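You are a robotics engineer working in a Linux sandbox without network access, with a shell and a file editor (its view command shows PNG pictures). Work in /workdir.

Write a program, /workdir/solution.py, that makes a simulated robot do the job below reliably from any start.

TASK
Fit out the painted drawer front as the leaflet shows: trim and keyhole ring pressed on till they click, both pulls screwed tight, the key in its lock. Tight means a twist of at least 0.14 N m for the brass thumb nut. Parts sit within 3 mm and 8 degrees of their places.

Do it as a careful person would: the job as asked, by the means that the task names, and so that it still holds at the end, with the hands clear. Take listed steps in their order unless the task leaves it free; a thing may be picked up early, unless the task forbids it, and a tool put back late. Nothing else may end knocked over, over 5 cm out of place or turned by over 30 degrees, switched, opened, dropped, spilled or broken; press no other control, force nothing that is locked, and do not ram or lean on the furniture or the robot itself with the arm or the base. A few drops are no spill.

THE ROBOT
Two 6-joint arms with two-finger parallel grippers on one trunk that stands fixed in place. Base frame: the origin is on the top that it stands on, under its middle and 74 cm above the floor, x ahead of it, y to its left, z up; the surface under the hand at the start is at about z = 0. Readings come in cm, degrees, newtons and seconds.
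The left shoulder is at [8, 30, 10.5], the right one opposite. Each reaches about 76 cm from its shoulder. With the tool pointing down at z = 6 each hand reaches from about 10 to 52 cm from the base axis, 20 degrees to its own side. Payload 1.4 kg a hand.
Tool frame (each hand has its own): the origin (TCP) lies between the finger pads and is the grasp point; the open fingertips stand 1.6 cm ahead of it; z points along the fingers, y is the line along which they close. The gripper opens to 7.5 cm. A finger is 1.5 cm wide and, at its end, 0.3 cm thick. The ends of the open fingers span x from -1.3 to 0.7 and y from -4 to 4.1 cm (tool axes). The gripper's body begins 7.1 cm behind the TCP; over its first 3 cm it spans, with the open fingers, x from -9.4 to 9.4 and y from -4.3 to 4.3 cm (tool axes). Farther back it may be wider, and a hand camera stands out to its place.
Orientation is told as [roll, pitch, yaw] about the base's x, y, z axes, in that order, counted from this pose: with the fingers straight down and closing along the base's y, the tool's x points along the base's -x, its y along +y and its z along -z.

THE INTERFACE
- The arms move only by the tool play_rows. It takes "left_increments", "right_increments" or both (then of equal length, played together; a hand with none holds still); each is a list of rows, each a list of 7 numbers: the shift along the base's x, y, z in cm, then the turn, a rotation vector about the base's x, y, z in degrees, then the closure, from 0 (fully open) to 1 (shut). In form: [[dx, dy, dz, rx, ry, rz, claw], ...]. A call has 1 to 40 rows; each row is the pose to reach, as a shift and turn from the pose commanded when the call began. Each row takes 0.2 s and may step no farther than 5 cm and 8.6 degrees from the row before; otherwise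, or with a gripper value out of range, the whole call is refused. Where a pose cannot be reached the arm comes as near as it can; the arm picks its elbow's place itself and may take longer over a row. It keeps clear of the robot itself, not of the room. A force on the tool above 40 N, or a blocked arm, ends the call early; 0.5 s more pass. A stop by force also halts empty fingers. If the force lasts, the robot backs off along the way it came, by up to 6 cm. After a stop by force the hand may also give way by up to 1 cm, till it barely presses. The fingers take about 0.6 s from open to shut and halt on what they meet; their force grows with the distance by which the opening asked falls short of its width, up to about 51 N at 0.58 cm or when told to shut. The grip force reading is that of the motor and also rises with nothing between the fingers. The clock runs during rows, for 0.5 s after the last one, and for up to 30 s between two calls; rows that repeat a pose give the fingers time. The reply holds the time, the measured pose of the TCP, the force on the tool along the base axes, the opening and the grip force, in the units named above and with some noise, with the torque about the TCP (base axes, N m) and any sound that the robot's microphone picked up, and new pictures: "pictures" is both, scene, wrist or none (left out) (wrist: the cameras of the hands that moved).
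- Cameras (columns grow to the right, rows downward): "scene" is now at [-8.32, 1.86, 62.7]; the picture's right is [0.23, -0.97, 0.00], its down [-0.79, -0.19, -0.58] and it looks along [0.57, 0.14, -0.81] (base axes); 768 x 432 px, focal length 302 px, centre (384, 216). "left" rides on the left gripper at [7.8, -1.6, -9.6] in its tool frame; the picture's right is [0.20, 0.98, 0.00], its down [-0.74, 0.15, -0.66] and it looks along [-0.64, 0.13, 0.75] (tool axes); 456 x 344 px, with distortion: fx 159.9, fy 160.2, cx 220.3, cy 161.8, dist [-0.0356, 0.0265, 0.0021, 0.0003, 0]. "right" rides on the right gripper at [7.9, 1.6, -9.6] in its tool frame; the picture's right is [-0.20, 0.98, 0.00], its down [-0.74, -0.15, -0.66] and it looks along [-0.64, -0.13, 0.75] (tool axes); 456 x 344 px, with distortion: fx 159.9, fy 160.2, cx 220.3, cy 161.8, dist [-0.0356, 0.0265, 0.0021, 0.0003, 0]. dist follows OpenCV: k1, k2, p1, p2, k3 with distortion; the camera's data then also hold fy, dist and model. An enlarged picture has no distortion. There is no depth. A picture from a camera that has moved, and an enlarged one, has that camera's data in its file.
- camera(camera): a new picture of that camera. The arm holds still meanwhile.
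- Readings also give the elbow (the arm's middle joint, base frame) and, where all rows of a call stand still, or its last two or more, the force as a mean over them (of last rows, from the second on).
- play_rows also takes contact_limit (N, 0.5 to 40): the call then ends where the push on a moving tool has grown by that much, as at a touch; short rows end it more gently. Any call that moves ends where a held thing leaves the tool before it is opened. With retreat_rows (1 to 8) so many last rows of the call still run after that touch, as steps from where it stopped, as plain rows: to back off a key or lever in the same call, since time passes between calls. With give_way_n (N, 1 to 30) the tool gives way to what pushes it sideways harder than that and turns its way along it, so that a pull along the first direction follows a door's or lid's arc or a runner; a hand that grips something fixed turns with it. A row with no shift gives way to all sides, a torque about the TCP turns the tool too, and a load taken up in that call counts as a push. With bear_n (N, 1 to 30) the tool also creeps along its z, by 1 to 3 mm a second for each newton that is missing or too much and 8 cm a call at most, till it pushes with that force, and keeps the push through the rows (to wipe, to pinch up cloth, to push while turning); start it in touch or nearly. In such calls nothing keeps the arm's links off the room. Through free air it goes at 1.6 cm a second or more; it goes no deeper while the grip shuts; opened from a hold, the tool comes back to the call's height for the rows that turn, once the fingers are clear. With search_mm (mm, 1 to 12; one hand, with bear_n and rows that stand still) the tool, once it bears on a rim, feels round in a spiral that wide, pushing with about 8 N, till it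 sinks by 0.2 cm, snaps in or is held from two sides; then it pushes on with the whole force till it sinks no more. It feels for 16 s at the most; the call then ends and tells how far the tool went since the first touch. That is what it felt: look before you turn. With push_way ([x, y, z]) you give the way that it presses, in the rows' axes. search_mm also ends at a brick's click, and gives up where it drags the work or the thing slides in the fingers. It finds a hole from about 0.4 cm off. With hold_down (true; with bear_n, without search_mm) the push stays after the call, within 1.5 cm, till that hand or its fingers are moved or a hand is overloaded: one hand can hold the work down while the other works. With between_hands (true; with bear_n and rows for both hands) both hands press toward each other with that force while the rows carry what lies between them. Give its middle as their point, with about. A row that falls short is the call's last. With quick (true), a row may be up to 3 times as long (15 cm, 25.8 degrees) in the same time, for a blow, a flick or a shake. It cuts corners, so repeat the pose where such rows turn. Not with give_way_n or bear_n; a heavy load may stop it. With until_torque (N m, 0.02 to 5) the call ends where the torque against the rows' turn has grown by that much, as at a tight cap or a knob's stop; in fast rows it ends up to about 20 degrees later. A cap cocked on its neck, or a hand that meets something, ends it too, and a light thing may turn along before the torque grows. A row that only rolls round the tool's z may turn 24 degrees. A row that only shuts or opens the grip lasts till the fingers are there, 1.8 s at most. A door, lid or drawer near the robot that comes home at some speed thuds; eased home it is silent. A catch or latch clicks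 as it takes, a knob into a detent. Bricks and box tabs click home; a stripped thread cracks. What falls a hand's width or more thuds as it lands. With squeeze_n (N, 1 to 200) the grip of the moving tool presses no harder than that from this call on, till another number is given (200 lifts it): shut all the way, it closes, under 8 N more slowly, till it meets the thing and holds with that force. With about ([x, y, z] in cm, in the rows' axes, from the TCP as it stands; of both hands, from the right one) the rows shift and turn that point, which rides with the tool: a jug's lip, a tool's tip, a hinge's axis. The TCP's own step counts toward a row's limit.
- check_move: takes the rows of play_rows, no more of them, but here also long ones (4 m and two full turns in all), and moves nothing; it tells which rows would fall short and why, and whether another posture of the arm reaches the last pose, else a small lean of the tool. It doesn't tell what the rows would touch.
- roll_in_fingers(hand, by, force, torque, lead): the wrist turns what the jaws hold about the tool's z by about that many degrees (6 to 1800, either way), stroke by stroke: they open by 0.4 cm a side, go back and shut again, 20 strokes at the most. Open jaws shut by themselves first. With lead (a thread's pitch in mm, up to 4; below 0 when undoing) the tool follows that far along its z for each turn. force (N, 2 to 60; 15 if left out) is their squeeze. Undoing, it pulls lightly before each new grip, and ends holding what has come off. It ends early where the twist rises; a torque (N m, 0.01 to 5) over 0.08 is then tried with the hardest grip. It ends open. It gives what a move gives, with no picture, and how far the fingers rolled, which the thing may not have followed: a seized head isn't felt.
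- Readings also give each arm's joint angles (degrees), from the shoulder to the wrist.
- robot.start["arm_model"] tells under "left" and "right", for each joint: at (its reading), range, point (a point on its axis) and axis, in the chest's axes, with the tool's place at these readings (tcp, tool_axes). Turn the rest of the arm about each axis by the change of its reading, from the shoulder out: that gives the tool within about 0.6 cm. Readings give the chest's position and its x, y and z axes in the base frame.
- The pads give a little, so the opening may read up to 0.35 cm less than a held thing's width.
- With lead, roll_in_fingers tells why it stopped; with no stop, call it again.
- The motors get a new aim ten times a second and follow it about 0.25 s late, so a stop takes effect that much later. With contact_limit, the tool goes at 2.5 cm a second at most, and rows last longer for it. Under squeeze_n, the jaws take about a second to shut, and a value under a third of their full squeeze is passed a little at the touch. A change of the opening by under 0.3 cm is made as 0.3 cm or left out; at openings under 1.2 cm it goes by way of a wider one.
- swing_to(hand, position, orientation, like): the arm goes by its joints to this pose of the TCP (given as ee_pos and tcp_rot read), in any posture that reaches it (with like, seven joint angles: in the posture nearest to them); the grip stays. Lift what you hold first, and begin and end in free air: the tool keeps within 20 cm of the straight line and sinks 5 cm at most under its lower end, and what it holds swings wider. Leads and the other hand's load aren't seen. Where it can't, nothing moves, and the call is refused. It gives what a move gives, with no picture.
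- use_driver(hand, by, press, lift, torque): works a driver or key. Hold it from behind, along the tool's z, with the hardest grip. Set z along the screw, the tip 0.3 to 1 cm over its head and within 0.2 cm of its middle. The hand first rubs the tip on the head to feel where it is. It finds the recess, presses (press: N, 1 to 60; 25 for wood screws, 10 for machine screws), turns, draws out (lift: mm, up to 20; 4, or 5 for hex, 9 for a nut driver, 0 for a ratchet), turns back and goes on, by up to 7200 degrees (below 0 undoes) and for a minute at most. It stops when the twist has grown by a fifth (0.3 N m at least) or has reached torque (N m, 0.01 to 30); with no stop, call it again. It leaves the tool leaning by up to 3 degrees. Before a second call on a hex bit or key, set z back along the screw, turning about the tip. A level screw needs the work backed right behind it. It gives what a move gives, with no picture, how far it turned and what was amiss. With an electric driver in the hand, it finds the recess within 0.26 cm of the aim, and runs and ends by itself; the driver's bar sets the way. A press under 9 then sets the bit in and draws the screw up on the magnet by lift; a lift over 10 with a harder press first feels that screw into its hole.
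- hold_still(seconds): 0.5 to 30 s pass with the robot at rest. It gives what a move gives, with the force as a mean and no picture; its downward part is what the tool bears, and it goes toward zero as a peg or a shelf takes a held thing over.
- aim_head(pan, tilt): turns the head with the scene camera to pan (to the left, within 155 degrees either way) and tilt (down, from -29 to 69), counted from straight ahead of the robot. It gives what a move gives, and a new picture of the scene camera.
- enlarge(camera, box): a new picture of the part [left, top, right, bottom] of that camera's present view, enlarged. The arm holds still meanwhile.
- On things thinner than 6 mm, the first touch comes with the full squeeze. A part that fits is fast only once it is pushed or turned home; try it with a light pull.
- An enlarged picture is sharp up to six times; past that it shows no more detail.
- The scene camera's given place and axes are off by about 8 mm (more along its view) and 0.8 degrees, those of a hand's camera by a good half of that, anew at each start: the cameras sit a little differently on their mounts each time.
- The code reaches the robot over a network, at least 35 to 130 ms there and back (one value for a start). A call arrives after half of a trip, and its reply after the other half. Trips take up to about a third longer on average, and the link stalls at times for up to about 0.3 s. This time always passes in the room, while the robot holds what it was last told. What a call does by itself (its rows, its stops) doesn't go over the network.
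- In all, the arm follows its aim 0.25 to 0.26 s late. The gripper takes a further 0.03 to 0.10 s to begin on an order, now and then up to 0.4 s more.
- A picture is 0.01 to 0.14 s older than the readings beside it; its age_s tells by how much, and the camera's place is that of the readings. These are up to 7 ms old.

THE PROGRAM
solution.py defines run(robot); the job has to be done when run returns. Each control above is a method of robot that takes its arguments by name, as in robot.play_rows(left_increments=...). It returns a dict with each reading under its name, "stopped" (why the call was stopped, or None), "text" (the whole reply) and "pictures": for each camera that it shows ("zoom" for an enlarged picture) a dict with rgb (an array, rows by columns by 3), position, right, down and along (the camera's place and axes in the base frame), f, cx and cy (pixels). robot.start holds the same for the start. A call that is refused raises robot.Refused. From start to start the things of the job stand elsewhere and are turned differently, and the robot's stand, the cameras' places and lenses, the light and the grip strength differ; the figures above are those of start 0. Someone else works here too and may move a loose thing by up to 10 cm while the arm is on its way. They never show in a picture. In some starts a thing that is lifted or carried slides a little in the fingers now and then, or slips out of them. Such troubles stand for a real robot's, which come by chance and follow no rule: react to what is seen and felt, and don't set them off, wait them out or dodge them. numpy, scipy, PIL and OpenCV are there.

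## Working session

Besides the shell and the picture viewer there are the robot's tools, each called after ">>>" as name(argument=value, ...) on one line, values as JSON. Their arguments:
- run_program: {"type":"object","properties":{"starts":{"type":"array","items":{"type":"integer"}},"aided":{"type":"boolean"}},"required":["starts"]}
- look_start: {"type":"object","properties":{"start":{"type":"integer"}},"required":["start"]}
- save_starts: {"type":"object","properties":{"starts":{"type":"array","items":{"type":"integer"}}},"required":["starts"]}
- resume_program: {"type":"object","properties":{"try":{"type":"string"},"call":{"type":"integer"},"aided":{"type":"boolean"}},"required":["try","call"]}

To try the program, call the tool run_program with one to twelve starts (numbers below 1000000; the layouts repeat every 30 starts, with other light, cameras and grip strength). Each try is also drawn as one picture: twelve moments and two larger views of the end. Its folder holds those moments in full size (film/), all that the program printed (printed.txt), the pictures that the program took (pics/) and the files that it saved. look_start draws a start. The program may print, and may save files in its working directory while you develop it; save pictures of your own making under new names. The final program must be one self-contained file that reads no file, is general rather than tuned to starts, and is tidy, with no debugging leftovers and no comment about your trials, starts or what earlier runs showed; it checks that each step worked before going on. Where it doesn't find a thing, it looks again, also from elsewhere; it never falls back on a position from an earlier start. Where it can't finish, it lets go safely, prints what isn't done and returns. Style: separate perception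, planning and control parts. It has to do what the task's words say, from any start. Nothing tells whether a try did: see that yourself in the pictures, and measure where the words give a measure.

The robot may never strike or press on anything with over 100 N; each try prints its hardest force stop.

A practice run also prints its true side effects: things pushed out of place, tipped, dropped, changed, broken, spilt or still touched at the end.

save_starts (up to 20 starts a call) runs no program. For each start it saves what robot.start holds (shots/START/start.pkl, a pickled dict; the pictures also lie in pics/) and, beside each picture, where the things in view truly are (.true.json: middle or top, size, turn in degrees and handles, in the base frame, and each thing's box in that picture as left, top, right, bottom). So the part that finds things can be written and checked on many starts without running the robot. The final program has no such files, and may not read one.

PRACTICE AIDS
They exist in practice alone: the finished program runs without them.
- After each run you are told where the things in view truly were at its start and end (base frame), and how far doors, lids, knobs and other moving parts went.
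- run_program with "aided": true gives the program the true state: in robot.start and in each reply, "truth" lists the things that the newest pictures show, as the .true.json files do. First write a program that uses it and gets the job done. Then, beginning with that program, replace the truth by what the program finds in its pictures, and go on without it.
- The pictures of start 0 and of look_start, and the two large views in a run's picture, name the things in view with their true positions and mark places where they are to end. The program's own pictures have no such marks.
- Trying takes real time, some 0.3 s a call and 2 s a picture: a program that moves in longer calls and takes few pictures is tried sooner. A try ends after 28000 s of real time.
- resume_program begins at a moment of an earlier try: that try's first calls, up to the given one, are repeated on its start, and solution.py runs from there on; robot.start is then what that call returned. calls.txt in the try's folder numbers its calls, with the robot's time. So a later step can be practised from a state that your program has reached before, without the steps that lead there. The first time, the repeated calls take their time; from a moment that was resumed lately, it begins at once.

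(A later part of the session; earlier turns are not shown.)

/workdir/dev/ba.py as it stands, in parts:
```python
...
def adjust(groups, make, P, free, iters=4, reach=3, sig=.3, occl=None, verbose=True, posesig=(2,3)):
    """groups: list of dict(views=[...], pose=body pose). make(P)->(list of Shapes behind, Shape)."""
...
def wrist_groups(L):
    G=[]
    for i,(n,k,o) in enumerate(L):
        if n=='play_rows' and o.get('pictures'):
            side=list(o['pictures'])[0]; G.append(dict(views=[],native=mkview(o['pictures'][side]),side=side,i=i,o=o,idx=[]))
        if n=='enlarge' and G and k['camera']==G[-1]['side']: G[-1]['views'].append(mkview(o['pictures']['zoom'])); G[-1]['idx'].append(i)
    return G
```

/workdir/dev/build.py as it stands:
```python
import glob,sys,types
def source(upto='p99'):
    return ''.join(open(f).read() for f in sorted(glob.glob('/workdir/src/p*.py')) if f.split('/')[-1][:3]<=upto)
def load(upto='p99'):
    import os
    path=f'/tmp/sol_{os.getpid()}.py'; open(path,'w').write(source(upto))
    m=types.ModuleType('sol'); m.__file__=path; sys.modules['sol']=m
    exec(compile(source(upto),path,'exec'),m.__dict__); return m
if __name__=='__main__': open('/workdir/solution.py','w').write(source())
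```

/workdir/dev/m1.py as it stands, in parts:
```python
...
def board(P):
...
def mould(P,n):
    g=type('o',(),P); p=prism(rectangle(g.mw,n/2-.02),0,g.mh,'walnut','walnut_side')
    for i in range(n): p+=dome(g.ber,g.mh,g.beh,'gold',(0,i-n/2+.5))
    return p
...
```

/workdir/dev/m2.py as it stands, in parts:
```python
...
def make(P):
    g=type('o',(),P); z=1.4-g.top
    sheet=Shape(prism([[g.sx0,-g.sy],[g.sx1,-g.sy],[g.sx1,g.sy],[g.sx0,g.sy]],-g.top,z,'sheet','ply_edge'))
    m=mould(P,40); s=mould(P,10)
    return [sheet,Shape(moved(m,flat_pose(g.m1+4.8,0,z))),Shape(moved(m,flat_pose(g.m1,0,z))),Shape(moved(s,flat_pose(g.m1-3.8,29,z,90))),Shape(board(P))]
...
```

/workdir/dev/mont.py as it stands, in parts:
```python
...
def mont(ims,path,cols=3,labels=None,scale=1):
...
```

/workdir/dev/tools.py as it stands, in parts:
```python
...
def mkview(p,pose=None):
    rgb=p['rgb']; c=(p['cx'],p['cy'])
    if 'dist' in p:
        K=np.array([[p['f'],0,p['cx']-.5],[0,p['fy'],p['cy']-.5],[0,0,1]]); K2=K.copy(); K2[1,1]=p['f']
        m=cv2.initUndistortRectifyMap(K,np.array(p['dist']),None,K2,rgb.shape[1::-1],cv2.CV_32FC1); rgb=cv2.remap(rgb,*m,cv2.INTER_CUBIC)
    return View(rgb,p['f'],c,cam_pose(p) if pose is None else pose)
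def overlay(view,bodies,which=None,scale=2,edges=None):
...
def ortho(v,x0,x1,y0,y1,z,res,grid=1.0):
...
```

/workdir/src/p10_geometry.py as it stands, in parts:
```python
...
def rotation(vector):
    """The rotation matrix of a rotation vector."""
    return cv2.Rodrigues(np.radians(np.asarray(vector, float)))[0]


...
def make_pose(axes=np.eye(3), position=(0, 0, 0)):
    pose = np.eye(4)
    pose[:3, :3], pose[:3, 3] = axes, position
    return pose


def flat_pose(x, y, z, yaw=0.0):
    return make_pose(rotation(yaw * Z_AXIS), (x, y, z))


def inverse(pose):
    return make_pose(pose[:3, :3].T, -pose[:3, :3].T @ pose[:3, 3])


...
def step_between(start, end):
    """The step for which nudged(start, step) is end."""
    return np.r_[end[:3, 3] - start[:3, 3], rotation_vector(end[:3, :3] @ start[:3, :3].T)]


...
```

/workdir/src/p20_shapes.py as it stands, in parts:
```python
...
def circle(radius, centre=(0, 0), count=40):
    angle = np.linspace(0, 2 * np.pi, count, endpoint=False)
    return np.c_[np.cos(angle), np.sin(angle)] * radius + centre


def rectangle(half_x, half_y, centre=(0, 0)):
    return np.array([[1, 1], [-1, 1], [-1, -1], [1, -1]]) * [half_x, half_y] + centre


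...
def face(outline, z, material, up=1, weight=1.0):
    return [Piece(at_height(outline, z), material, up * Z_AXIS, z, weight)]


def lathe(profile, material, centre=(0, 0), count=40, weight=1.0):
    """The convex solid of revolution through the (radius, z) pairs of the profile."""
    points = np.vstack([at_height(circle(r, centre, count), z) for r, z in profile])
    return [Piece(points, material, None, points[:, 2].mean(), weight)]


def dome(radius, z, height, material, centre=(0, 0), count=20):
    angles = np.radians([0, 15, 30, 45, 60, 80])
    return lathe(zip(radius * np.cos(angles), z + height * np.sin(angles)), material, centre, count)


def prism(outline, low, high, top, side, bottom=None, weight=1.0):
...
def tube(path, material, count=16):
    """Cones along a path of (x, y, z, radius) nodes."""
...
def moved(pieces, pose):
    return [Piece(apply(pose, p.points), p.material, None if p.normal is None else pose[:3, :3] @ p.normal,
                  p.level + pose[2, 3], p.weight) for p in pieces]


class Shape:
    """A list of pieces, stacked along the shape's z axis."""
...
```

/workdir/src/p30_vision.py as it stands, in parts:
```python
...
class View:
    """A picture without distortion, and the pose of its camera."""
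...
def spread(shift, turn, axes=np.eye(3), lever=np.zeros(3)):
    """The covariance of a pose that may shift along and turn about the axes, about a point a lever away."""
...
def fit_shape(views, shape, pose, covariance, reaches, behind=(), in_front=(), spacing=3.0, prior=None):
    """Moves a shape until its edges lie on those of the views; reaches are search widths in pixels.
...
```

View /workdir/pics/w.png

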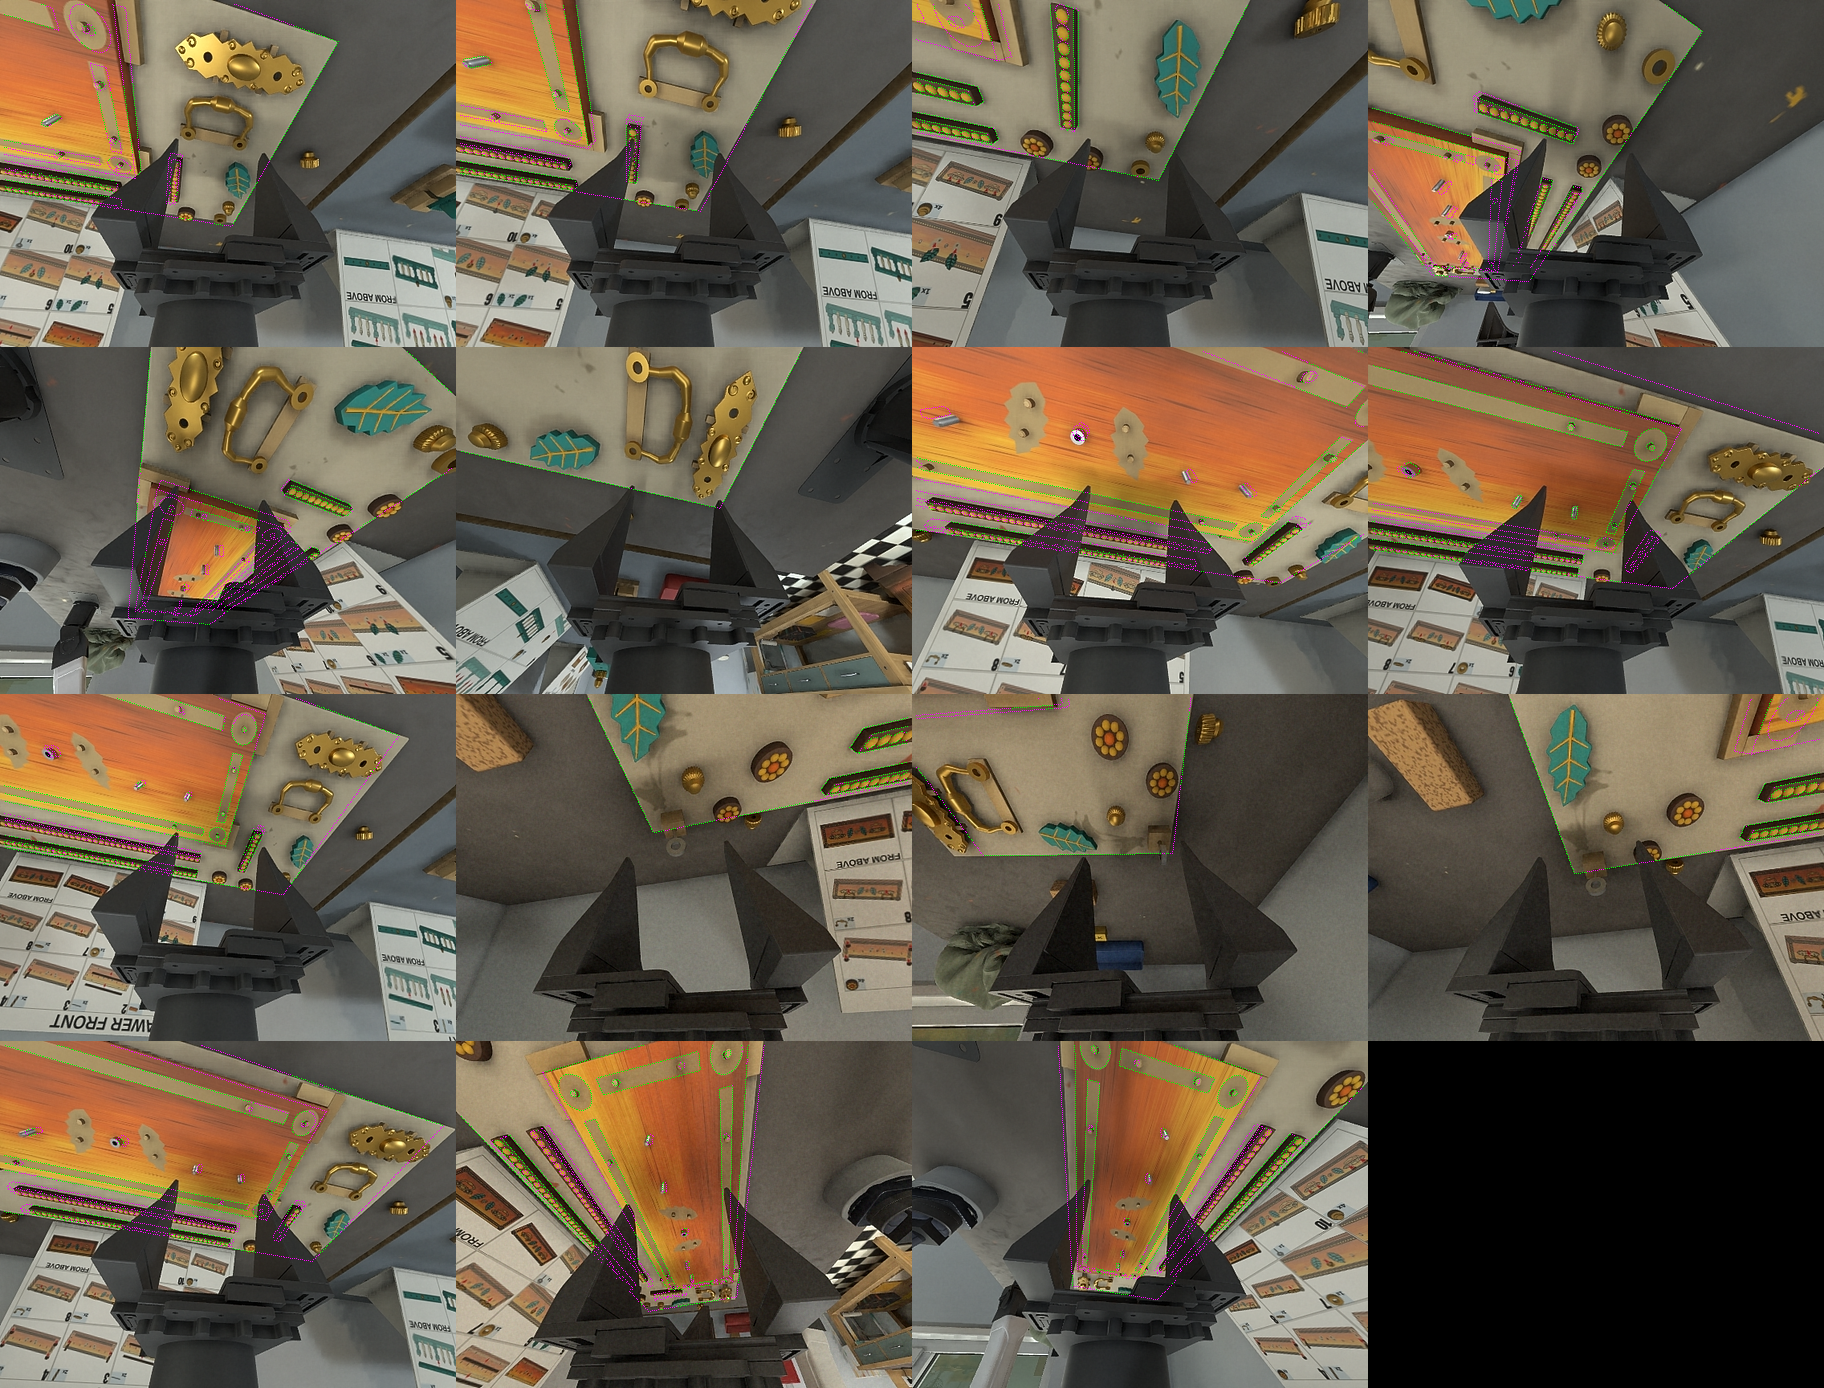

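```bash
cd /workdir; cat > dev/m3.py <<'EOF'
from ba import *
from m2 import P,make
P.update(m1=14.3,sx0=-10.6,sx1=22.0,sy=41.8)
v=mkview(pickle.load(open('/workdir/pics/big12.pkl','rb')))
g0=dict(views=[v],pose=make_pose(rotation([-.17,-.5,0]),(30.558,1.964,3.96)))
P=adjust([g0],make,P,['m1','sx0','sx1','sy','hx','hy'],iters=3,reach=14,sig=1)
P=adjust([g0],make,P,['m1','sx0','sx1','sy','hx','hy','s1','s2','sx','cy','cx','sp','lp'],iters=3,reach=5,sig=1)
L=load(7); G=wrist_groups(L); sh=make(P)
whole=Shape([p for s in sh for p in s.pieces])
for g in G:
    pose=flat_pose(43.8-P['m1'],2,3.2); c=g['native'].pose[:3,3]
    f=fit_shape(g['views'][:1],whole,pose,spread(1,3,lever=c-pose[:3,3]),[25,18,12,8,5,3,2])
    f2=fit_shape([g['native']],whole,f.pose,spread(1,3,lever=c-pose[:3,3]),[2,2,2])
    g['pose']=f.pose
    true=pose@inverse(f.pose)@g['native'].pose; true2=pose@inverse(f2.pose)@g['native'].pose
    print(g['i'],g['side'],round(f.match,2),step_between(g['native'].pose,true),step_between(true,true2))
pickle.dump((P,g0['pose'],[g['pose'] for g in G]),open('/workdir/pics/poses7.pkl','wb'))
EOF
time python3 dev/m3.py
```

```text
0 rms [2.02]
1 rms [1.41]
2 rms [1.39]
m1=14.466(0.002) sx0=-10.702(0.001) sx1=22.101(0.004) sy=41.863(0.003) hx=9.017(0.001) hy=23.990(0.002)
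0 rms [0.97]
1 rms [0.77]
2 rms [0.71]
m1=14.499(0.003) sx0=-10.694(0.002) sx1=22.156(0.005) sy=41.987(0.004) hx=9.060(0.002) hy=24.062(0.003) s1=10.354(0.005) s2=16.788(0.006) sx=1.642(0.007) cy=22.213(0.003) cx=7.146(0.001) sp=3.019(0.006) lp=15.068(0.005)
2 left 0.76 [-0.889  0.046  0.146 -1.271 -1.932  0.936] [-0.022  0.017  0.009  0.045  0.023 -0.03 ]
7 left 0.82 [-0.835  0.1    0.197 -1.333 -1.826  0.754] [-0.022  0.069 -0.002 -0.053 -0.143  0.356]
13 left 0.84 [-0.918  0.043  0.424 -1.079 -1.391  1.452] [-0.047  0.012 -0.008  0.034 -0.069  0.106]
21 left 0.64 [-1.001  0.726  0.245 -1.311 -2.328  1.201] [ 0.001 -0.003  0.014 -0.004 -0.019  0.046]
26 left 0.44 [-0.951  0.419  0.081 -1.149 -2.075  1.346] [-0.044 -0.003 -0.021  0.009 -0.143  0.17 ]
30 left 0.97 [-0.39   0.294  0.39  -1.008 -2.719  1.081] [ 0.002  0.009  0.006  0.026  0.01  -0.046]
35 left 0.77 [-0.836 -0.265  0.438 -1.668 -0.251  1.319] [ 0.008  0.007  0.021  0.     0.011 -0.006]
41 left 0.72 [-1.017 -0.23   0.26  -1.687 -1.098  1.051] [ 0.006  0.015  0.023 -0.011  0.014 -0.018]
46 left 0.85 [-0.936 -0.186  0.436 -1.659 -1.039  1.051] [-0.018 -0.001  0.008  0.022 -0.05  -0.003]
49 right 0.9 [ 0.269 -0.17  -1.201  1.022  0.788  1.223] [ 0.007 -0.053 -0.065  0.088 -0.136  0.14 ]
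53 right 0.98 [-0.08  -0.224 -0.792  2.285 -0.053  1.001] [ 0.033  0.011 -0.049 -0.164  0.046  0.004]
58 right 0.84 [ 0.003 -0.394 -1.253  1.54   0.64   0.776] [-0.034  0.018 -0.    -0.043 -0.034 -0.058]
63 left 0.8 [-0.933 -0.274  0.454 -1.683 -0.466  1.242] [ 0.021  0.     0.055 -0.022  0.062 -0.031]
66 right 0.78 [ 0.148 -0.425 -1.409 -0.599  0.829  0.652] [-0.002  0.003 -0.003  0.09  -0.004  0.031]
69 left 0.77 [-0.79   0.467  0.143 -1.444 -0.467  1.197] [-0.026 -0.024  0.003 -0.043 -0.03  -0.018]
real	0m3.797s
user	0m4.135s
sys	0m0.184s
```

```bash
cd /workdir; ls src dev; cat > dev/m4.py <<'EOF'
from ba import *
from m2 import make
P,p0,poses=pickle.load(open('/workdir/pics/poses7.pkl','rb'))
v=mkview(pickle.load(open('/workdir/pics/big12.pkl','rb')))
g0=dict(views=[v],pose=p0)
L=load(7); G=wrist_groups(L)
for g,p in zip(G,poses): g['pose']=p
free=[k for k in P if k not in('m2',)]
P=adjust([g0]+G,make,P,free,iters=2,reach=5,sig=.5)
P=adjust([g0]+G,make,P,free,iters=3,reach=2.5,sig=.5)
pickle.dump((P,g0['pose'],[g['pose'] for g in G]),open('/workdir/pics/poses7b.pkl','wb'))
sh=make(P)
ims=[]
for g in G:
    for v,i in zip(g['views'],g['idx']):
        if i in (11,19,24,37,38,39,43,44): ims.append(overlay(v,[(s,g['pose']) for s in sh],scale=1))
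mont(ims,'/workdir/pics/w.png',4)
EOF
time python3 dev/m4.py
```

```text
dev:
__pycache__
ba.py
base.py
build.py
m1.py
m2.py
m3.py
mont.py
ortho.py
stitch.py
tools.py

src:
p00_head.py
p10_geometry.py
p20_shapes.py
p30_vision.py
0 rms [0.7  0.63 0.81 0.74 1.01 0.61 0.45 0.61 0.73 0.45 0.55 0.85 0.65 0.49 0.47 0.43]
1 rms [0.56 0.51 0.62 0.65 0.8  0.51 0.18 0.47 0.63 0.44 0.34 0.19 0.32 0.47 0.43 0.42]
hx=9.000(0.002) hy=24.005(0.002) cx=7.120(0.001) cy=22.166(0.002) rr=1.406(0.002) sw=0.630(0.001) ll=19.784(0.004) sl=4.738(0.003) lp=15.035(0.005) sp=3.000(0.004) pr=0.308(0.002) ph=0.595(0.006) s1=10.329(0.004) s2=16.742(0.005) sx=1.617(0.005) sr=0.297(0.002) sh=1.728(0.011) br=0.584(0.001) bh=0.809(0.009) hr=0.291(0.002) bx=0.401(0.005) top=3.303(0.003) m1=14.580(0.003) mw=0.776(0.001) mh=1.067(0.002) ber=0.428(0.001) beh=0.355(0.004) sx0=-10.625(0.002) sx1=22.167(0.004) sy=41.952(0.003)
0 rms [0.38 0.34 0.39 0.38 0.47 0.31 0.14 0.28 0.4  0.31 0.22 0.16 0.22 0.35 0.28 0.28]
1 rms [0.35 0.33 0.39 0.37 0.45 0.3  0.14 0.27 0.37 0.3  0.21 0.15 0.21 0.34 0.27 0.28]
2 rms [0.33 0.33 0.39 0.36 0.43 0.29 0.14 0.27 0.33 0.29 0.21 0.15 0.19 0.33 0.27 0.28]
hx=8.988(0.002) hy=24.000(0.002) cx=7.114(0.001) cy=22.155(0.002) rr=1.408(0.002) sw=0.633(0.001) ll=19.778(0.004) sl=4.737(0.003) lp=15.031(0.005) sp=2.998(0.005) pr=0.305(0.002) ph=0.610(0.008) s1=10.325(0.005) s2=16.737(0.006) sx=1.618(0.005) sr=0.299(0.002) sh=1.729(0.012) br=0.584(0.001) bh=0.801(0.008) hr=0.291(0.002) bx=0.405(0.005) top=3.327(0.004) m1=14.579(0.003) mw=0.780(0.001) mh=1.043(0.002) ber=0.415(0.001) beh=0.427(0.005) sx0=-10.609(0.002) sx1=22.149(0.004) sy=41.941(0.004)
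real	0m32.275s
user	0m37.693s
sys	0m0.429s
```

View /workdir/pics/w.png

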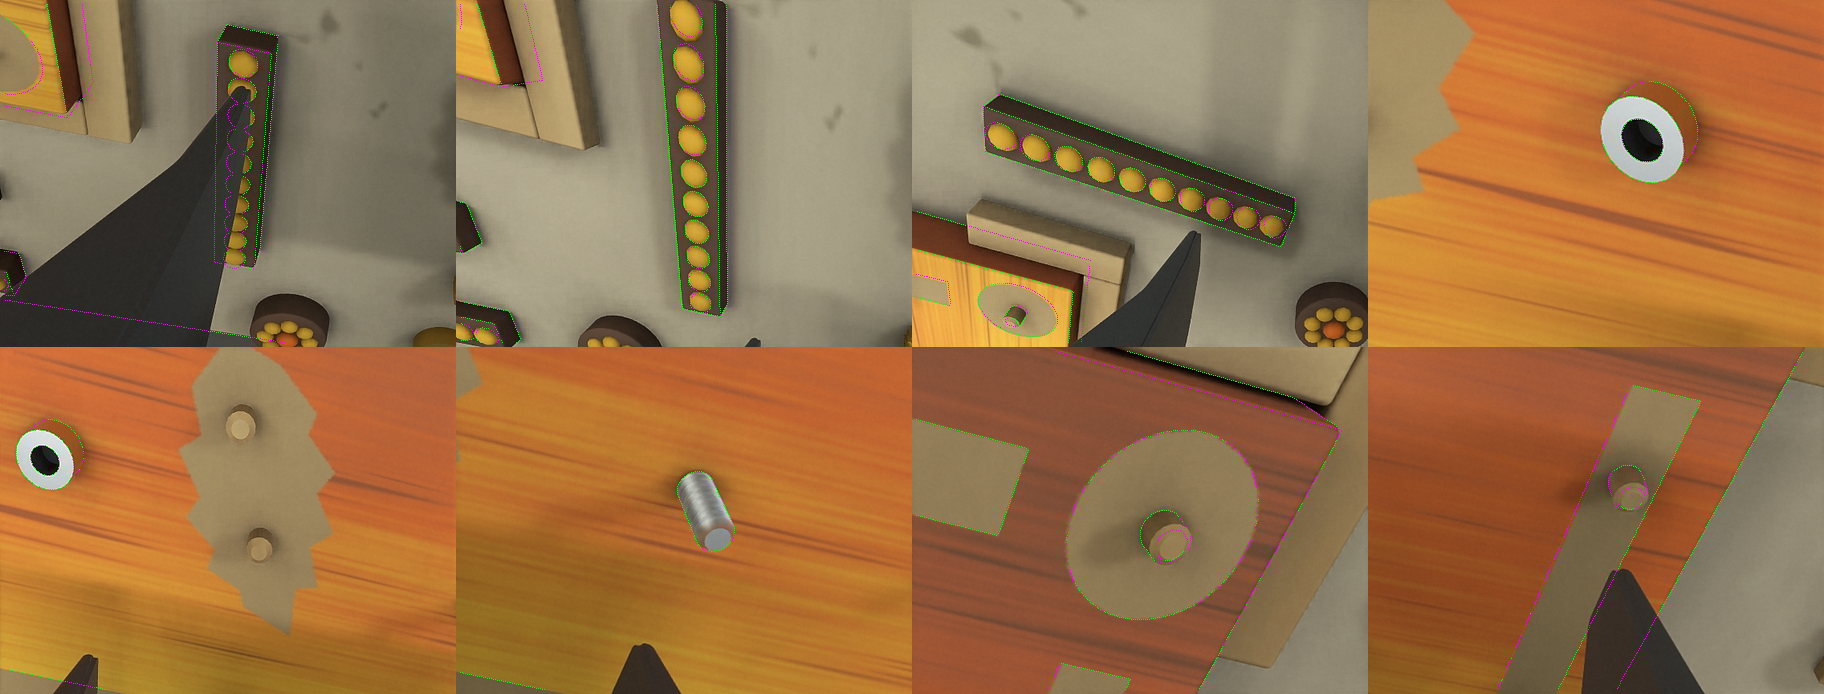

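```bash
cd /workdir
cat > dev/m5.py <<'EOF'
from ba import *
from m1 import board,mould
P,p0,poses=pickle.load(open('/workdir/pics/poses7b.pkl','rb'))
P.update(cx=7.1,cy=22.1,lp=15,sp=3,s1=10.3,s2=16.7,sx=1.6,bx=.4,shx=10.75,shy=29,top=3.4,jx=9.0,jy=24.1,jw=1.2,jh=1.0)
def make(P):
    g=type('o',(),P); z=1.4-g.top
    sheet=Shape(prism([[g.sx0,-g.sy],[g.sx1,-g.sy],[g.sx1,g.sy],[g.sx0,g.sy]],-g.top,z,'sheet','ply_edge'))
    m=mould(P,40); s=mould(P,10); b=board(P)
    for p in b:
        if p.material=='paint_side': p.weight=0
    return [sheet,Shape(moved(m,flat_pose(g.m1+4.8,0,z))),Shape(moved(m,flat_pose(g.m1,0,z))),Shape(moved(s,flat_pose(g.shx,g.shy,z,90))),Shape(b)]
if __name__=='__main__':
    v=mkview(pickle.load(open('/workdir/pics/big12.pkl','rb')))
    g0=dict(views=[v],pose=p0)
    L=load(7); G=wrist_groups(L)
    for g,p in zip(G,poses): g['pose']=p
    free='hx hy rr sw ll sl ph sh top m1 mw mh ber beh sx0 sx1 sy shx shy'.split()
    P=adjust([g0]+G,make,P,free,iters=3,reach=4,sig=.5,verbose=False)
    P=adjust([g0]+G,make,P,free,iters=4,reach=2.5,sig=.5)
    pickle.dump((P,g0['pose'],[g['pose'] for g in G]),open('/workdir/pics/poses7c.pkl','wb'))
    V={}
    for g in [g0]+G:
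        for v,i in zip(g['views'],g.get('idx',[0])):
            v.pose=inverse(g['pose'])@v.pose; V[i]=(v.rgb,v.focal,v.centre,v.pose)
    pickle.dump(V,open('/workdir/pics/V7.pkl','wb'))
EOF
python3 dev/m5.py; cat > dev/m6.py <<'EOF'
from tools import *
V={k:View(*v) for k,v in pickle.load(open('/workdir/pics/V7.pkl','rb')).items()}
z=-2.0
mont([ortho(V[38],-3.5,4.5,1.5,7.5,0,1/80),ortho(V[15],4,12,35.5,41.5,z+1.15,1/80),ortho(V[61],4,12,-41.5,-35.5,z+1.15,1/80)],'/workdir/pics/o.png',3)
mont([ortho(V[3],-10.5,-4,27.5,41.5,z+1.2,1/70),ortho(V[9],-5,2.5,27.5,41.5,z+1.0,1/70)],'/workdir/pics/o2.png',1)
EOF
python3 dev/m6.py
```

```text
hx=8.929(0.002) hy=23.960(0.002) rr=1.403(0.002) sw=0.635(0.001) ll=19.743(0.004) sl=4.729(0.003) ph=0.584(0.007) sh=1.728(0.009) top=3.346(0.003) m1=14.583(0.003) mw=0.780(0.001) mh=1.034(0.002) ber=0.407(0.001) beh=0.446(0.004) sx0=-10.586(0.002) sx1=22.142(0.004) sy=41.897(0.004) shx=10.758(0.004) shy=28.980(0.002)
0 rms [0.3  0.33 0.45 0.37 0.4  0.3  0.14 0.26 0.35 0.3  0.2  0.16 0.21 0.34 0.26 0.27]
1 rms [0.28 0.33 0.43 0.37 0.4  0.3  0.14 0.25 0.33 0.29 0.2  0.15 0.21 0.33 0.26 0.27]
2 rms [0.28 0.33 0.43 0.37 0.4  0.3  0.14 0.25 0.32 0.29 0.2  0.15 0.21 0.33 0.27 0.27]
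3 rms [0.27 0.33 0.43 0.36 0.4  0.3  0.14 0.25 0.32 0.29 0.2  0.15 0.21 0.33 0.27 0.27]
hx=8.919(0.002) hy=23.949(0.002) rr=1.405(0.002) sw=0.635(0.001) ll=19.734(0.004) sl=4.729(0.003) ph=0.606(0.007) sh=1.736(0.009) top=3.335(0.004) m1=14.560(0.003) mw=0.780(0.001) mh=1.031(0.002) ber=0.401(0.001) beh=0.464(0.004) sx0=-10.586(0.002) sx1=22.115(0.005) sy=41.869(0.004) shx=10.752(0.004) shy=28.979(0.003)
```

View /workdir/pics/o.png

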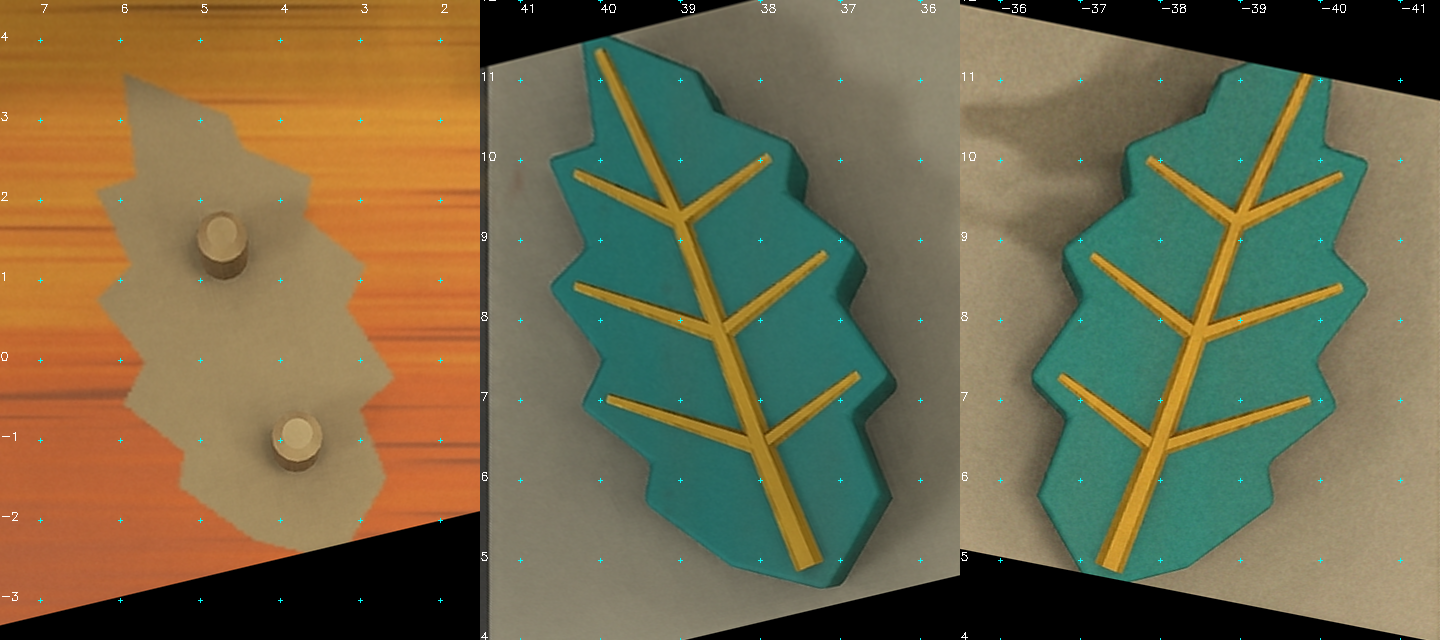

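View /workdir/pics/o2.png

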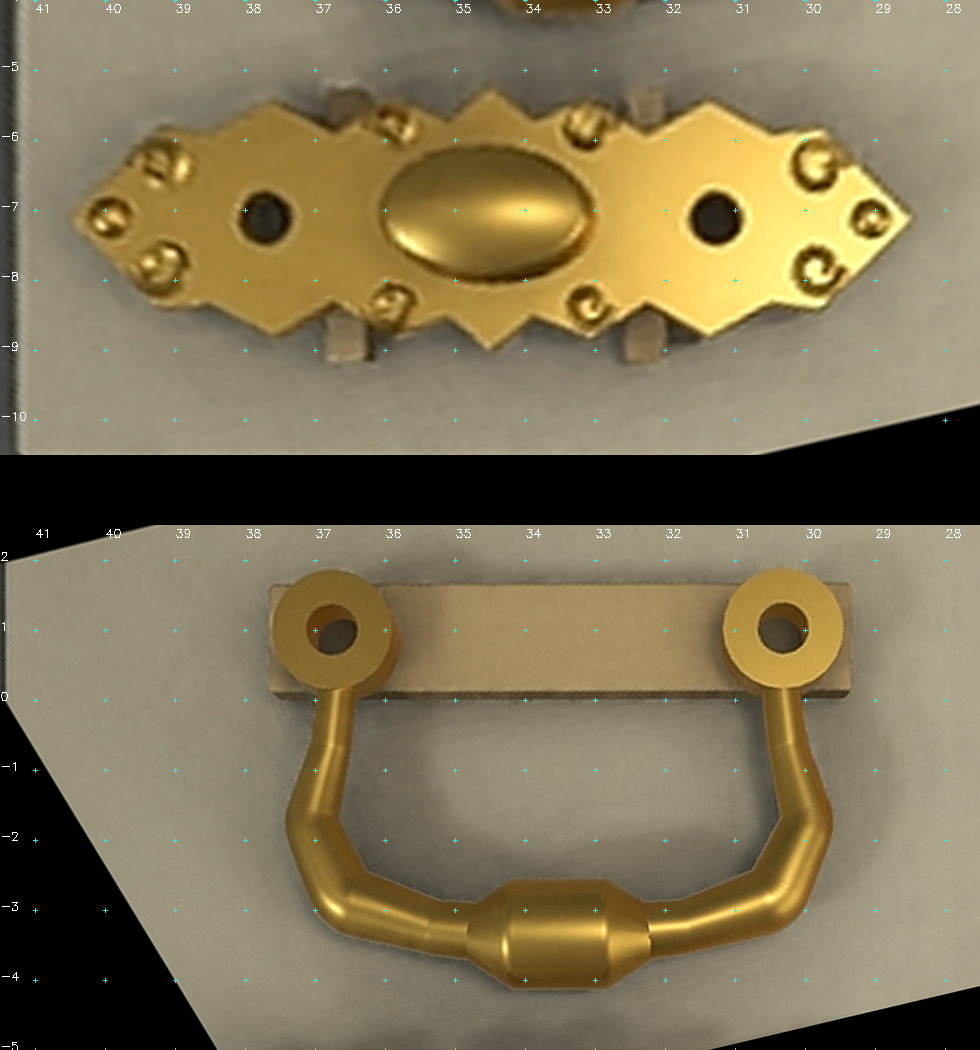

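```bash
cd /workdir; cat > dev/m7.py <<'EOF'
from ba import *
V={k:View(*v) for k,v in pickle.load(open('/workdir/pics/V7.pkl','rb')).items()}
Z=-1.94
sheet=Shape(prism([[-10.6,-41.87],[22.12,-41.87],[22.12,41.87],[-10.6,41.87]],Z-1.4,Z,'sheet','ply_edge'))
def run(name,make,P,free,pose,ids,show,reach=(8,4,2.5),cov=None):
    # every picture gets a small pose freedom of its own
    G=[dict(views=[V[i]],pose=pose.copy(),behind=[(sheet,np.eye(4))],cov=spread(.03,.1)) for i in ids]
    for r in reach: P=adjust(G,make,P,free,iters=3,reach=r,sig=.3,verbose=False) if r==reach[-1] else quiet(G,make,P,free,r)
    ims=[overlay(V[i],[(sheet,np.eye(4))]+[(s,g['pose']) for s in make(P)],[1],scale=1) for i,g in zip(ids,G) if i in show]
    print(name,np.mean([step_between(pose,g['pose']) for g in G],0))
    return P,ims
import io,contextlib
def quiet(G,make,P,free,r):
    with contextlib.redirect_stdout(io.StringIO()): return adjust(G,make,P,free,iters=2,reach=r,sig=.3,verbose=False)
def O(P): return type('o',(),P)
leafpts=np.array([(11.6,40.15),(10.2,40.05),(10.0,40.6),(8.95,40.15),(8.4,40.6),(7.5,39.95),(6.95,40.2),(6.2,39.35),(5.75,39.4),(4.95,38.4),(4.68,37.15),(5.8,36.5),(6.7,36.85),(7.3,36.45),(8.3,37.05),(8.95,36.85),(9.55,37.65),(10.25,37.65),(10.6,38.5),(11.1,38.75)])-[8.1,38.5]
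def leaf(P):
    g=O(P); o=np.array([(P[f'x{i}'],P[f'y{i}']) for i in range(20)])
    return [Shape(prism(o,0,g.h,'teal','teal_side'))]
def rosette(P):
    g=O(P); p=lathe([(g.r,0),(g.r,g.h)],'walnut_side')+face(circle(g.r2),g.h,'walnut')
    for c in circle(g.rb,count=8): p+=dome(g.b,g.h,g.bh,'gold',c)
    return [Shape(p+dome(g.c,g.h,g.ch,'orange'))]
def ring(P):
    g=O(P); return [Shape(lathe([(g.r,0),(g.r,g.h)],'bore')+face(circle(g.r),g.h,'brass_face')+face(circle(g.ri),g.h,'hole'))]
def nut(P):
    g=O(P); return [Shape(lathe([(g.r,0),(g.r,g.h),(g.r2,g.h2)],'brass')+lathe([(g.r2,g.h2),(g.r3,g.h3),(g.r4,g.h4),(.05,2.4)],'brass'))]
def plate(P):
    g=O(P); q=np.array([(P[f'x{i}'],P[f'y{i}']) for i in range(7)])
    half=np.vstack([[[g.w,0]],q,[[0,g.l]],q[::-1]*[-1,1]]); o=np.vstack([half,-half])
    p=prism(o,0,g.h,'brass_face','brass')
    for s in (1,-1): p+=face(circle(g.hr,(0,s*3.2)),g.h,'hole')
    return [Shape(p)]
def bail(P):
    g=O(P); p=[]
    for s in (1,-1):
        p+=tube([(-.7,s*3.2,g.z0,g.r0),(g.x1,s*g.y1,g.z1,g.r1),(g.x2,s*g.y2,g.z2,g.r2),(g.x3,s*g.y3,g.z3,g.r3),(g.x4,s*g.y4,g.z4,g.r4),(g.kx,s*g.kl2,g.kz,g.r4)],'brass')
        p+=lathe([(g.er,0),(g.er,g.eh)],'brass',(0,s*3.2))+face(circle(g.er,(0,s*3.2)),g.eh,'brass_face')+face(circle(g.hr,(0,s*3.2)),g.eh,'bore')
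    p+=moved(lathe([(g.kr2,-g.kl2),(g.kr,-g.kl),(g.kr,g.kl),(g.kr2,g.kl2)],'brass'),make_pose(rotation([90,0,0]),(g.kx,0,g.kz)))
    return [Shape(p)]
def key(P):
    g=O(P); bow=lathe([(g.r,-g.t),(g.r,g.t)],'key')+face(circle(g.r),g.t,'key_face')+face(circle(g.r),-g.t,'key_face',-1)
    b=prism(rectangle(g.bw,g.bw),0,g.bh,'block','block_side')
    return [Shape(b+lathe([(g.sr,g.bh),(g.sr,g.z-g.r)],'key')+moved(bow,make_pose(rotation([0,90,0]),(0,0,g.z))))]
if __name__=='__main__':
    ims=[]; R={}
    P={**{f'x{i}':p[0] for i,p in enumerate(leafpts)},**{f'y{i}':p[1] for i,p in enumerate(leafpts)},'h':1.15}
    R['leaf'],im=run('leaf',leaf,P,list(P),flat_pose(8.1,38.5,Z),[0,5,10,15,22,27,31],[5,15]); ims+=im
    P=dict(r=1.65,r2=1.62,h=1.05,rb=1.0,b=.37,bh=.35,c=.5,ch=.4)
    R['ros'],im=run('ros',rosette,P,list(P),flat_pose(19.26,25,Z),[0,18,24,14,22],[18,24]); ims+=im
    P=dict(r=1.3,h=1.0,ri=.62)
    R['ring'],im=run('ring',ring,P,list(P),flat_pose(20.06,38.5,Z),[0,17,23,14],[17,23],(25,12,5,2.5)); ims+=im
    P=dict(r=1.08,h=1.1,r2=.68,h2=1.5,r3=.66,h3=1.95,r4=.45,h4=2.25)
    R['nut'],im=run('nut',nut,P,list(P),flat_pose(15.26,39,Z),[0,16,22,14,31],[16,31]); ims+=im
    q=[(1.4,.6),(1.7,1.4),(1.2,2.25),(1.68,3.15),(1.2,4.0),(1.25,4.75),(.6,5.4)]
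    P={**{f'x{i}':p[0] for i,p in enumerate(q)},**{f'y{i}':p[1] for i,p in enumerate(q)},'h':.4,'w':1.85,'l':6,'hr':.37}
    R['plate'],im=run('plate',plate,P,list(P),flat_pose(-7.24,34.5,Z+.8),[3,32,27,28,4,31],[32,28]); ims+=im
    P=dict(z0=.3,r0=.25,x1=-1.7,y1=3.25,z1=.3,r1=.27,x2=-2.7,y2=3.5,z2=.3,r2=.38,x3=-3.8,y3=3.1,z3=.3,r3=.42,x4=-4.25,y4=1.8,z4=.3,r4=.4,kx=-4.3,kz=.38,kl=.7,kl2=1.3,kr=.78,kr2=.42,er=.85,eh=.6,hr=.37)
    R['bail'],im=run('bail',bail,P,list(P),flat_pose(1.0,33.5,Z+.4),[4,9,28,33,27,31,3],[4,28,33,9]); ims+=im
    P=dict(r=1.2,t=.25,z=4.6,bw=1.3,bh=2.0,sr=.25)
    R['key'],im=run('key',key,P,list(P),flat_pose(20.26,-38.5,Z),[51,55,60],[51,55],(25,12,5,2.5)); ims+=im
    mont(ims,'/workdir/pics/w.png',4); pickle.dump(R,open('/workdir/pics/parts.pkl','wb'))
EOF
time python3 dev/m7.py
```

```text
x0=3.554(0.017) x1=2.089(0.019) x2=1.869(0.018) x3=0.785(0.019) x4=0.275(0.016) x5=-0.616(0.018) x6=-1.226(0.013) x7=-1.915(0.015) x8=-2.432(0.013) x9=-3.210(0.012) x10=-3.506(0.010) x11=-2.301(0.012) x12=-1.334(0.013) x13=-0.828(0.011) x14=0.164(0.016) x15=0.783(0.011) x16=1.455(0.017) x17=2.078(0.012) x18=2.473(0.016) x19=2.972(0.014) y0=1.721(0.016) y1=1.530(0.014) y2=2.118(0.017) y3=1.631(0.015) y4=2.111(0.015) y5=1.435(0.016) y6=1.699(0.014) y7=0.836(0.015) y8=0.895(0.014) y9=-0.168(0.019) y10=-1.358(0.013) y11=-2.051(0.012) y12=-1.659(0.013) y13=-2.130(0.012) y14=-1.464(0.014) y15=-1.723(0.012) y16=-0.868(0.016) y17=-0.917(0.013) y18=0.049(0.019) y19=0.247(0.019) h=1.096(0.006)
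leaf [-0.009  0.002  0.007 -0.067 -0.061  0.001]
r=1.694(0.004) r2=1.690(0.003) h=1.077(0.006) rb=0.975(0.004) b=0.366(0.003) bh=0.444(0.008) c=0.479(0.006) ch=0.602(0.021)
ros [-0.004 -0.01   0.004  0.038 -0.018  0.019]
r=1.288(0.002) h=0.905(0.006) ri=0.611(0.002)
ring [ 0.124 -0.056  0.065  0.081 -0.457 -0.009]
r=1.133(0.004) h=0.925(0.025) r2=0.880(0.018) h2=1.306(0.063) r3=0.621(0.054) h3=1.866(0.300) r4=0.603(0.022) h4=1.969(0.032)
nut [ 0.035 -0.028  0.024  0.007 -0.01   0.002]
x0=1.440(0.009) x1=1.718(0.011) x2=1.243(0.011) x3=1.727(0.011) x4=1.242(0.018) x5=1.315(0.019) x6=0.606(0.066) y0=0.599(0.011) y1=1.451(0.019) y2=2.242(0.016) y3=3.154(0.016) y4=4.028(0.042) y5=4.764(0.032) y6=5.500(0.059) h=0.135(0.043) w=1.926(0.013) l=5.825(0.056) hr=0.338(0.009)
plate [ 0.063 -0.051 -0.     0.013 -0.015 -0.059]
z0=0.232(0.028) r0=0.258(0.008) x1=-1.621(0.021) y1=3.295(0.007) z1=0.317(0.029) r1=0.280(0.004) x2=-2.703(0.012) y2=3.612(0.007) z2=0.255(0.030) r2=0.368(0.004) x3=-3.804(0.007) y3=3.088(0.007) z3=0.304(0.017) r3=0.471(0.003) x4=-4.151(0.009) y4=1.941(0.029) z4=0.262(0.012) r4=0.385(0.003) kx=-4.296(0.005) kz=0.291(0.015) kl=0.681(0.011) kl2=1.171(0.016) kr=0.769(0.003) kr2=0.459(0.012) er=0.850(0.002) eh=0.591(0.010) hr=0.360(0.003)
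bail [ 0.043 -0.051  0.007  0.051 -0.011  0.085]
r=1.149(0.005) t=0.177(0.006) z=4.516(0.008) bw=1.401(0.002) bh=2.001(0.005) sr=0.232(0.003)
key [-0.015  0.05  -0.014  0.257  0.092 -0.101]
real	0m7.884s
user	0m7.785s
sys	0m0.155s
```

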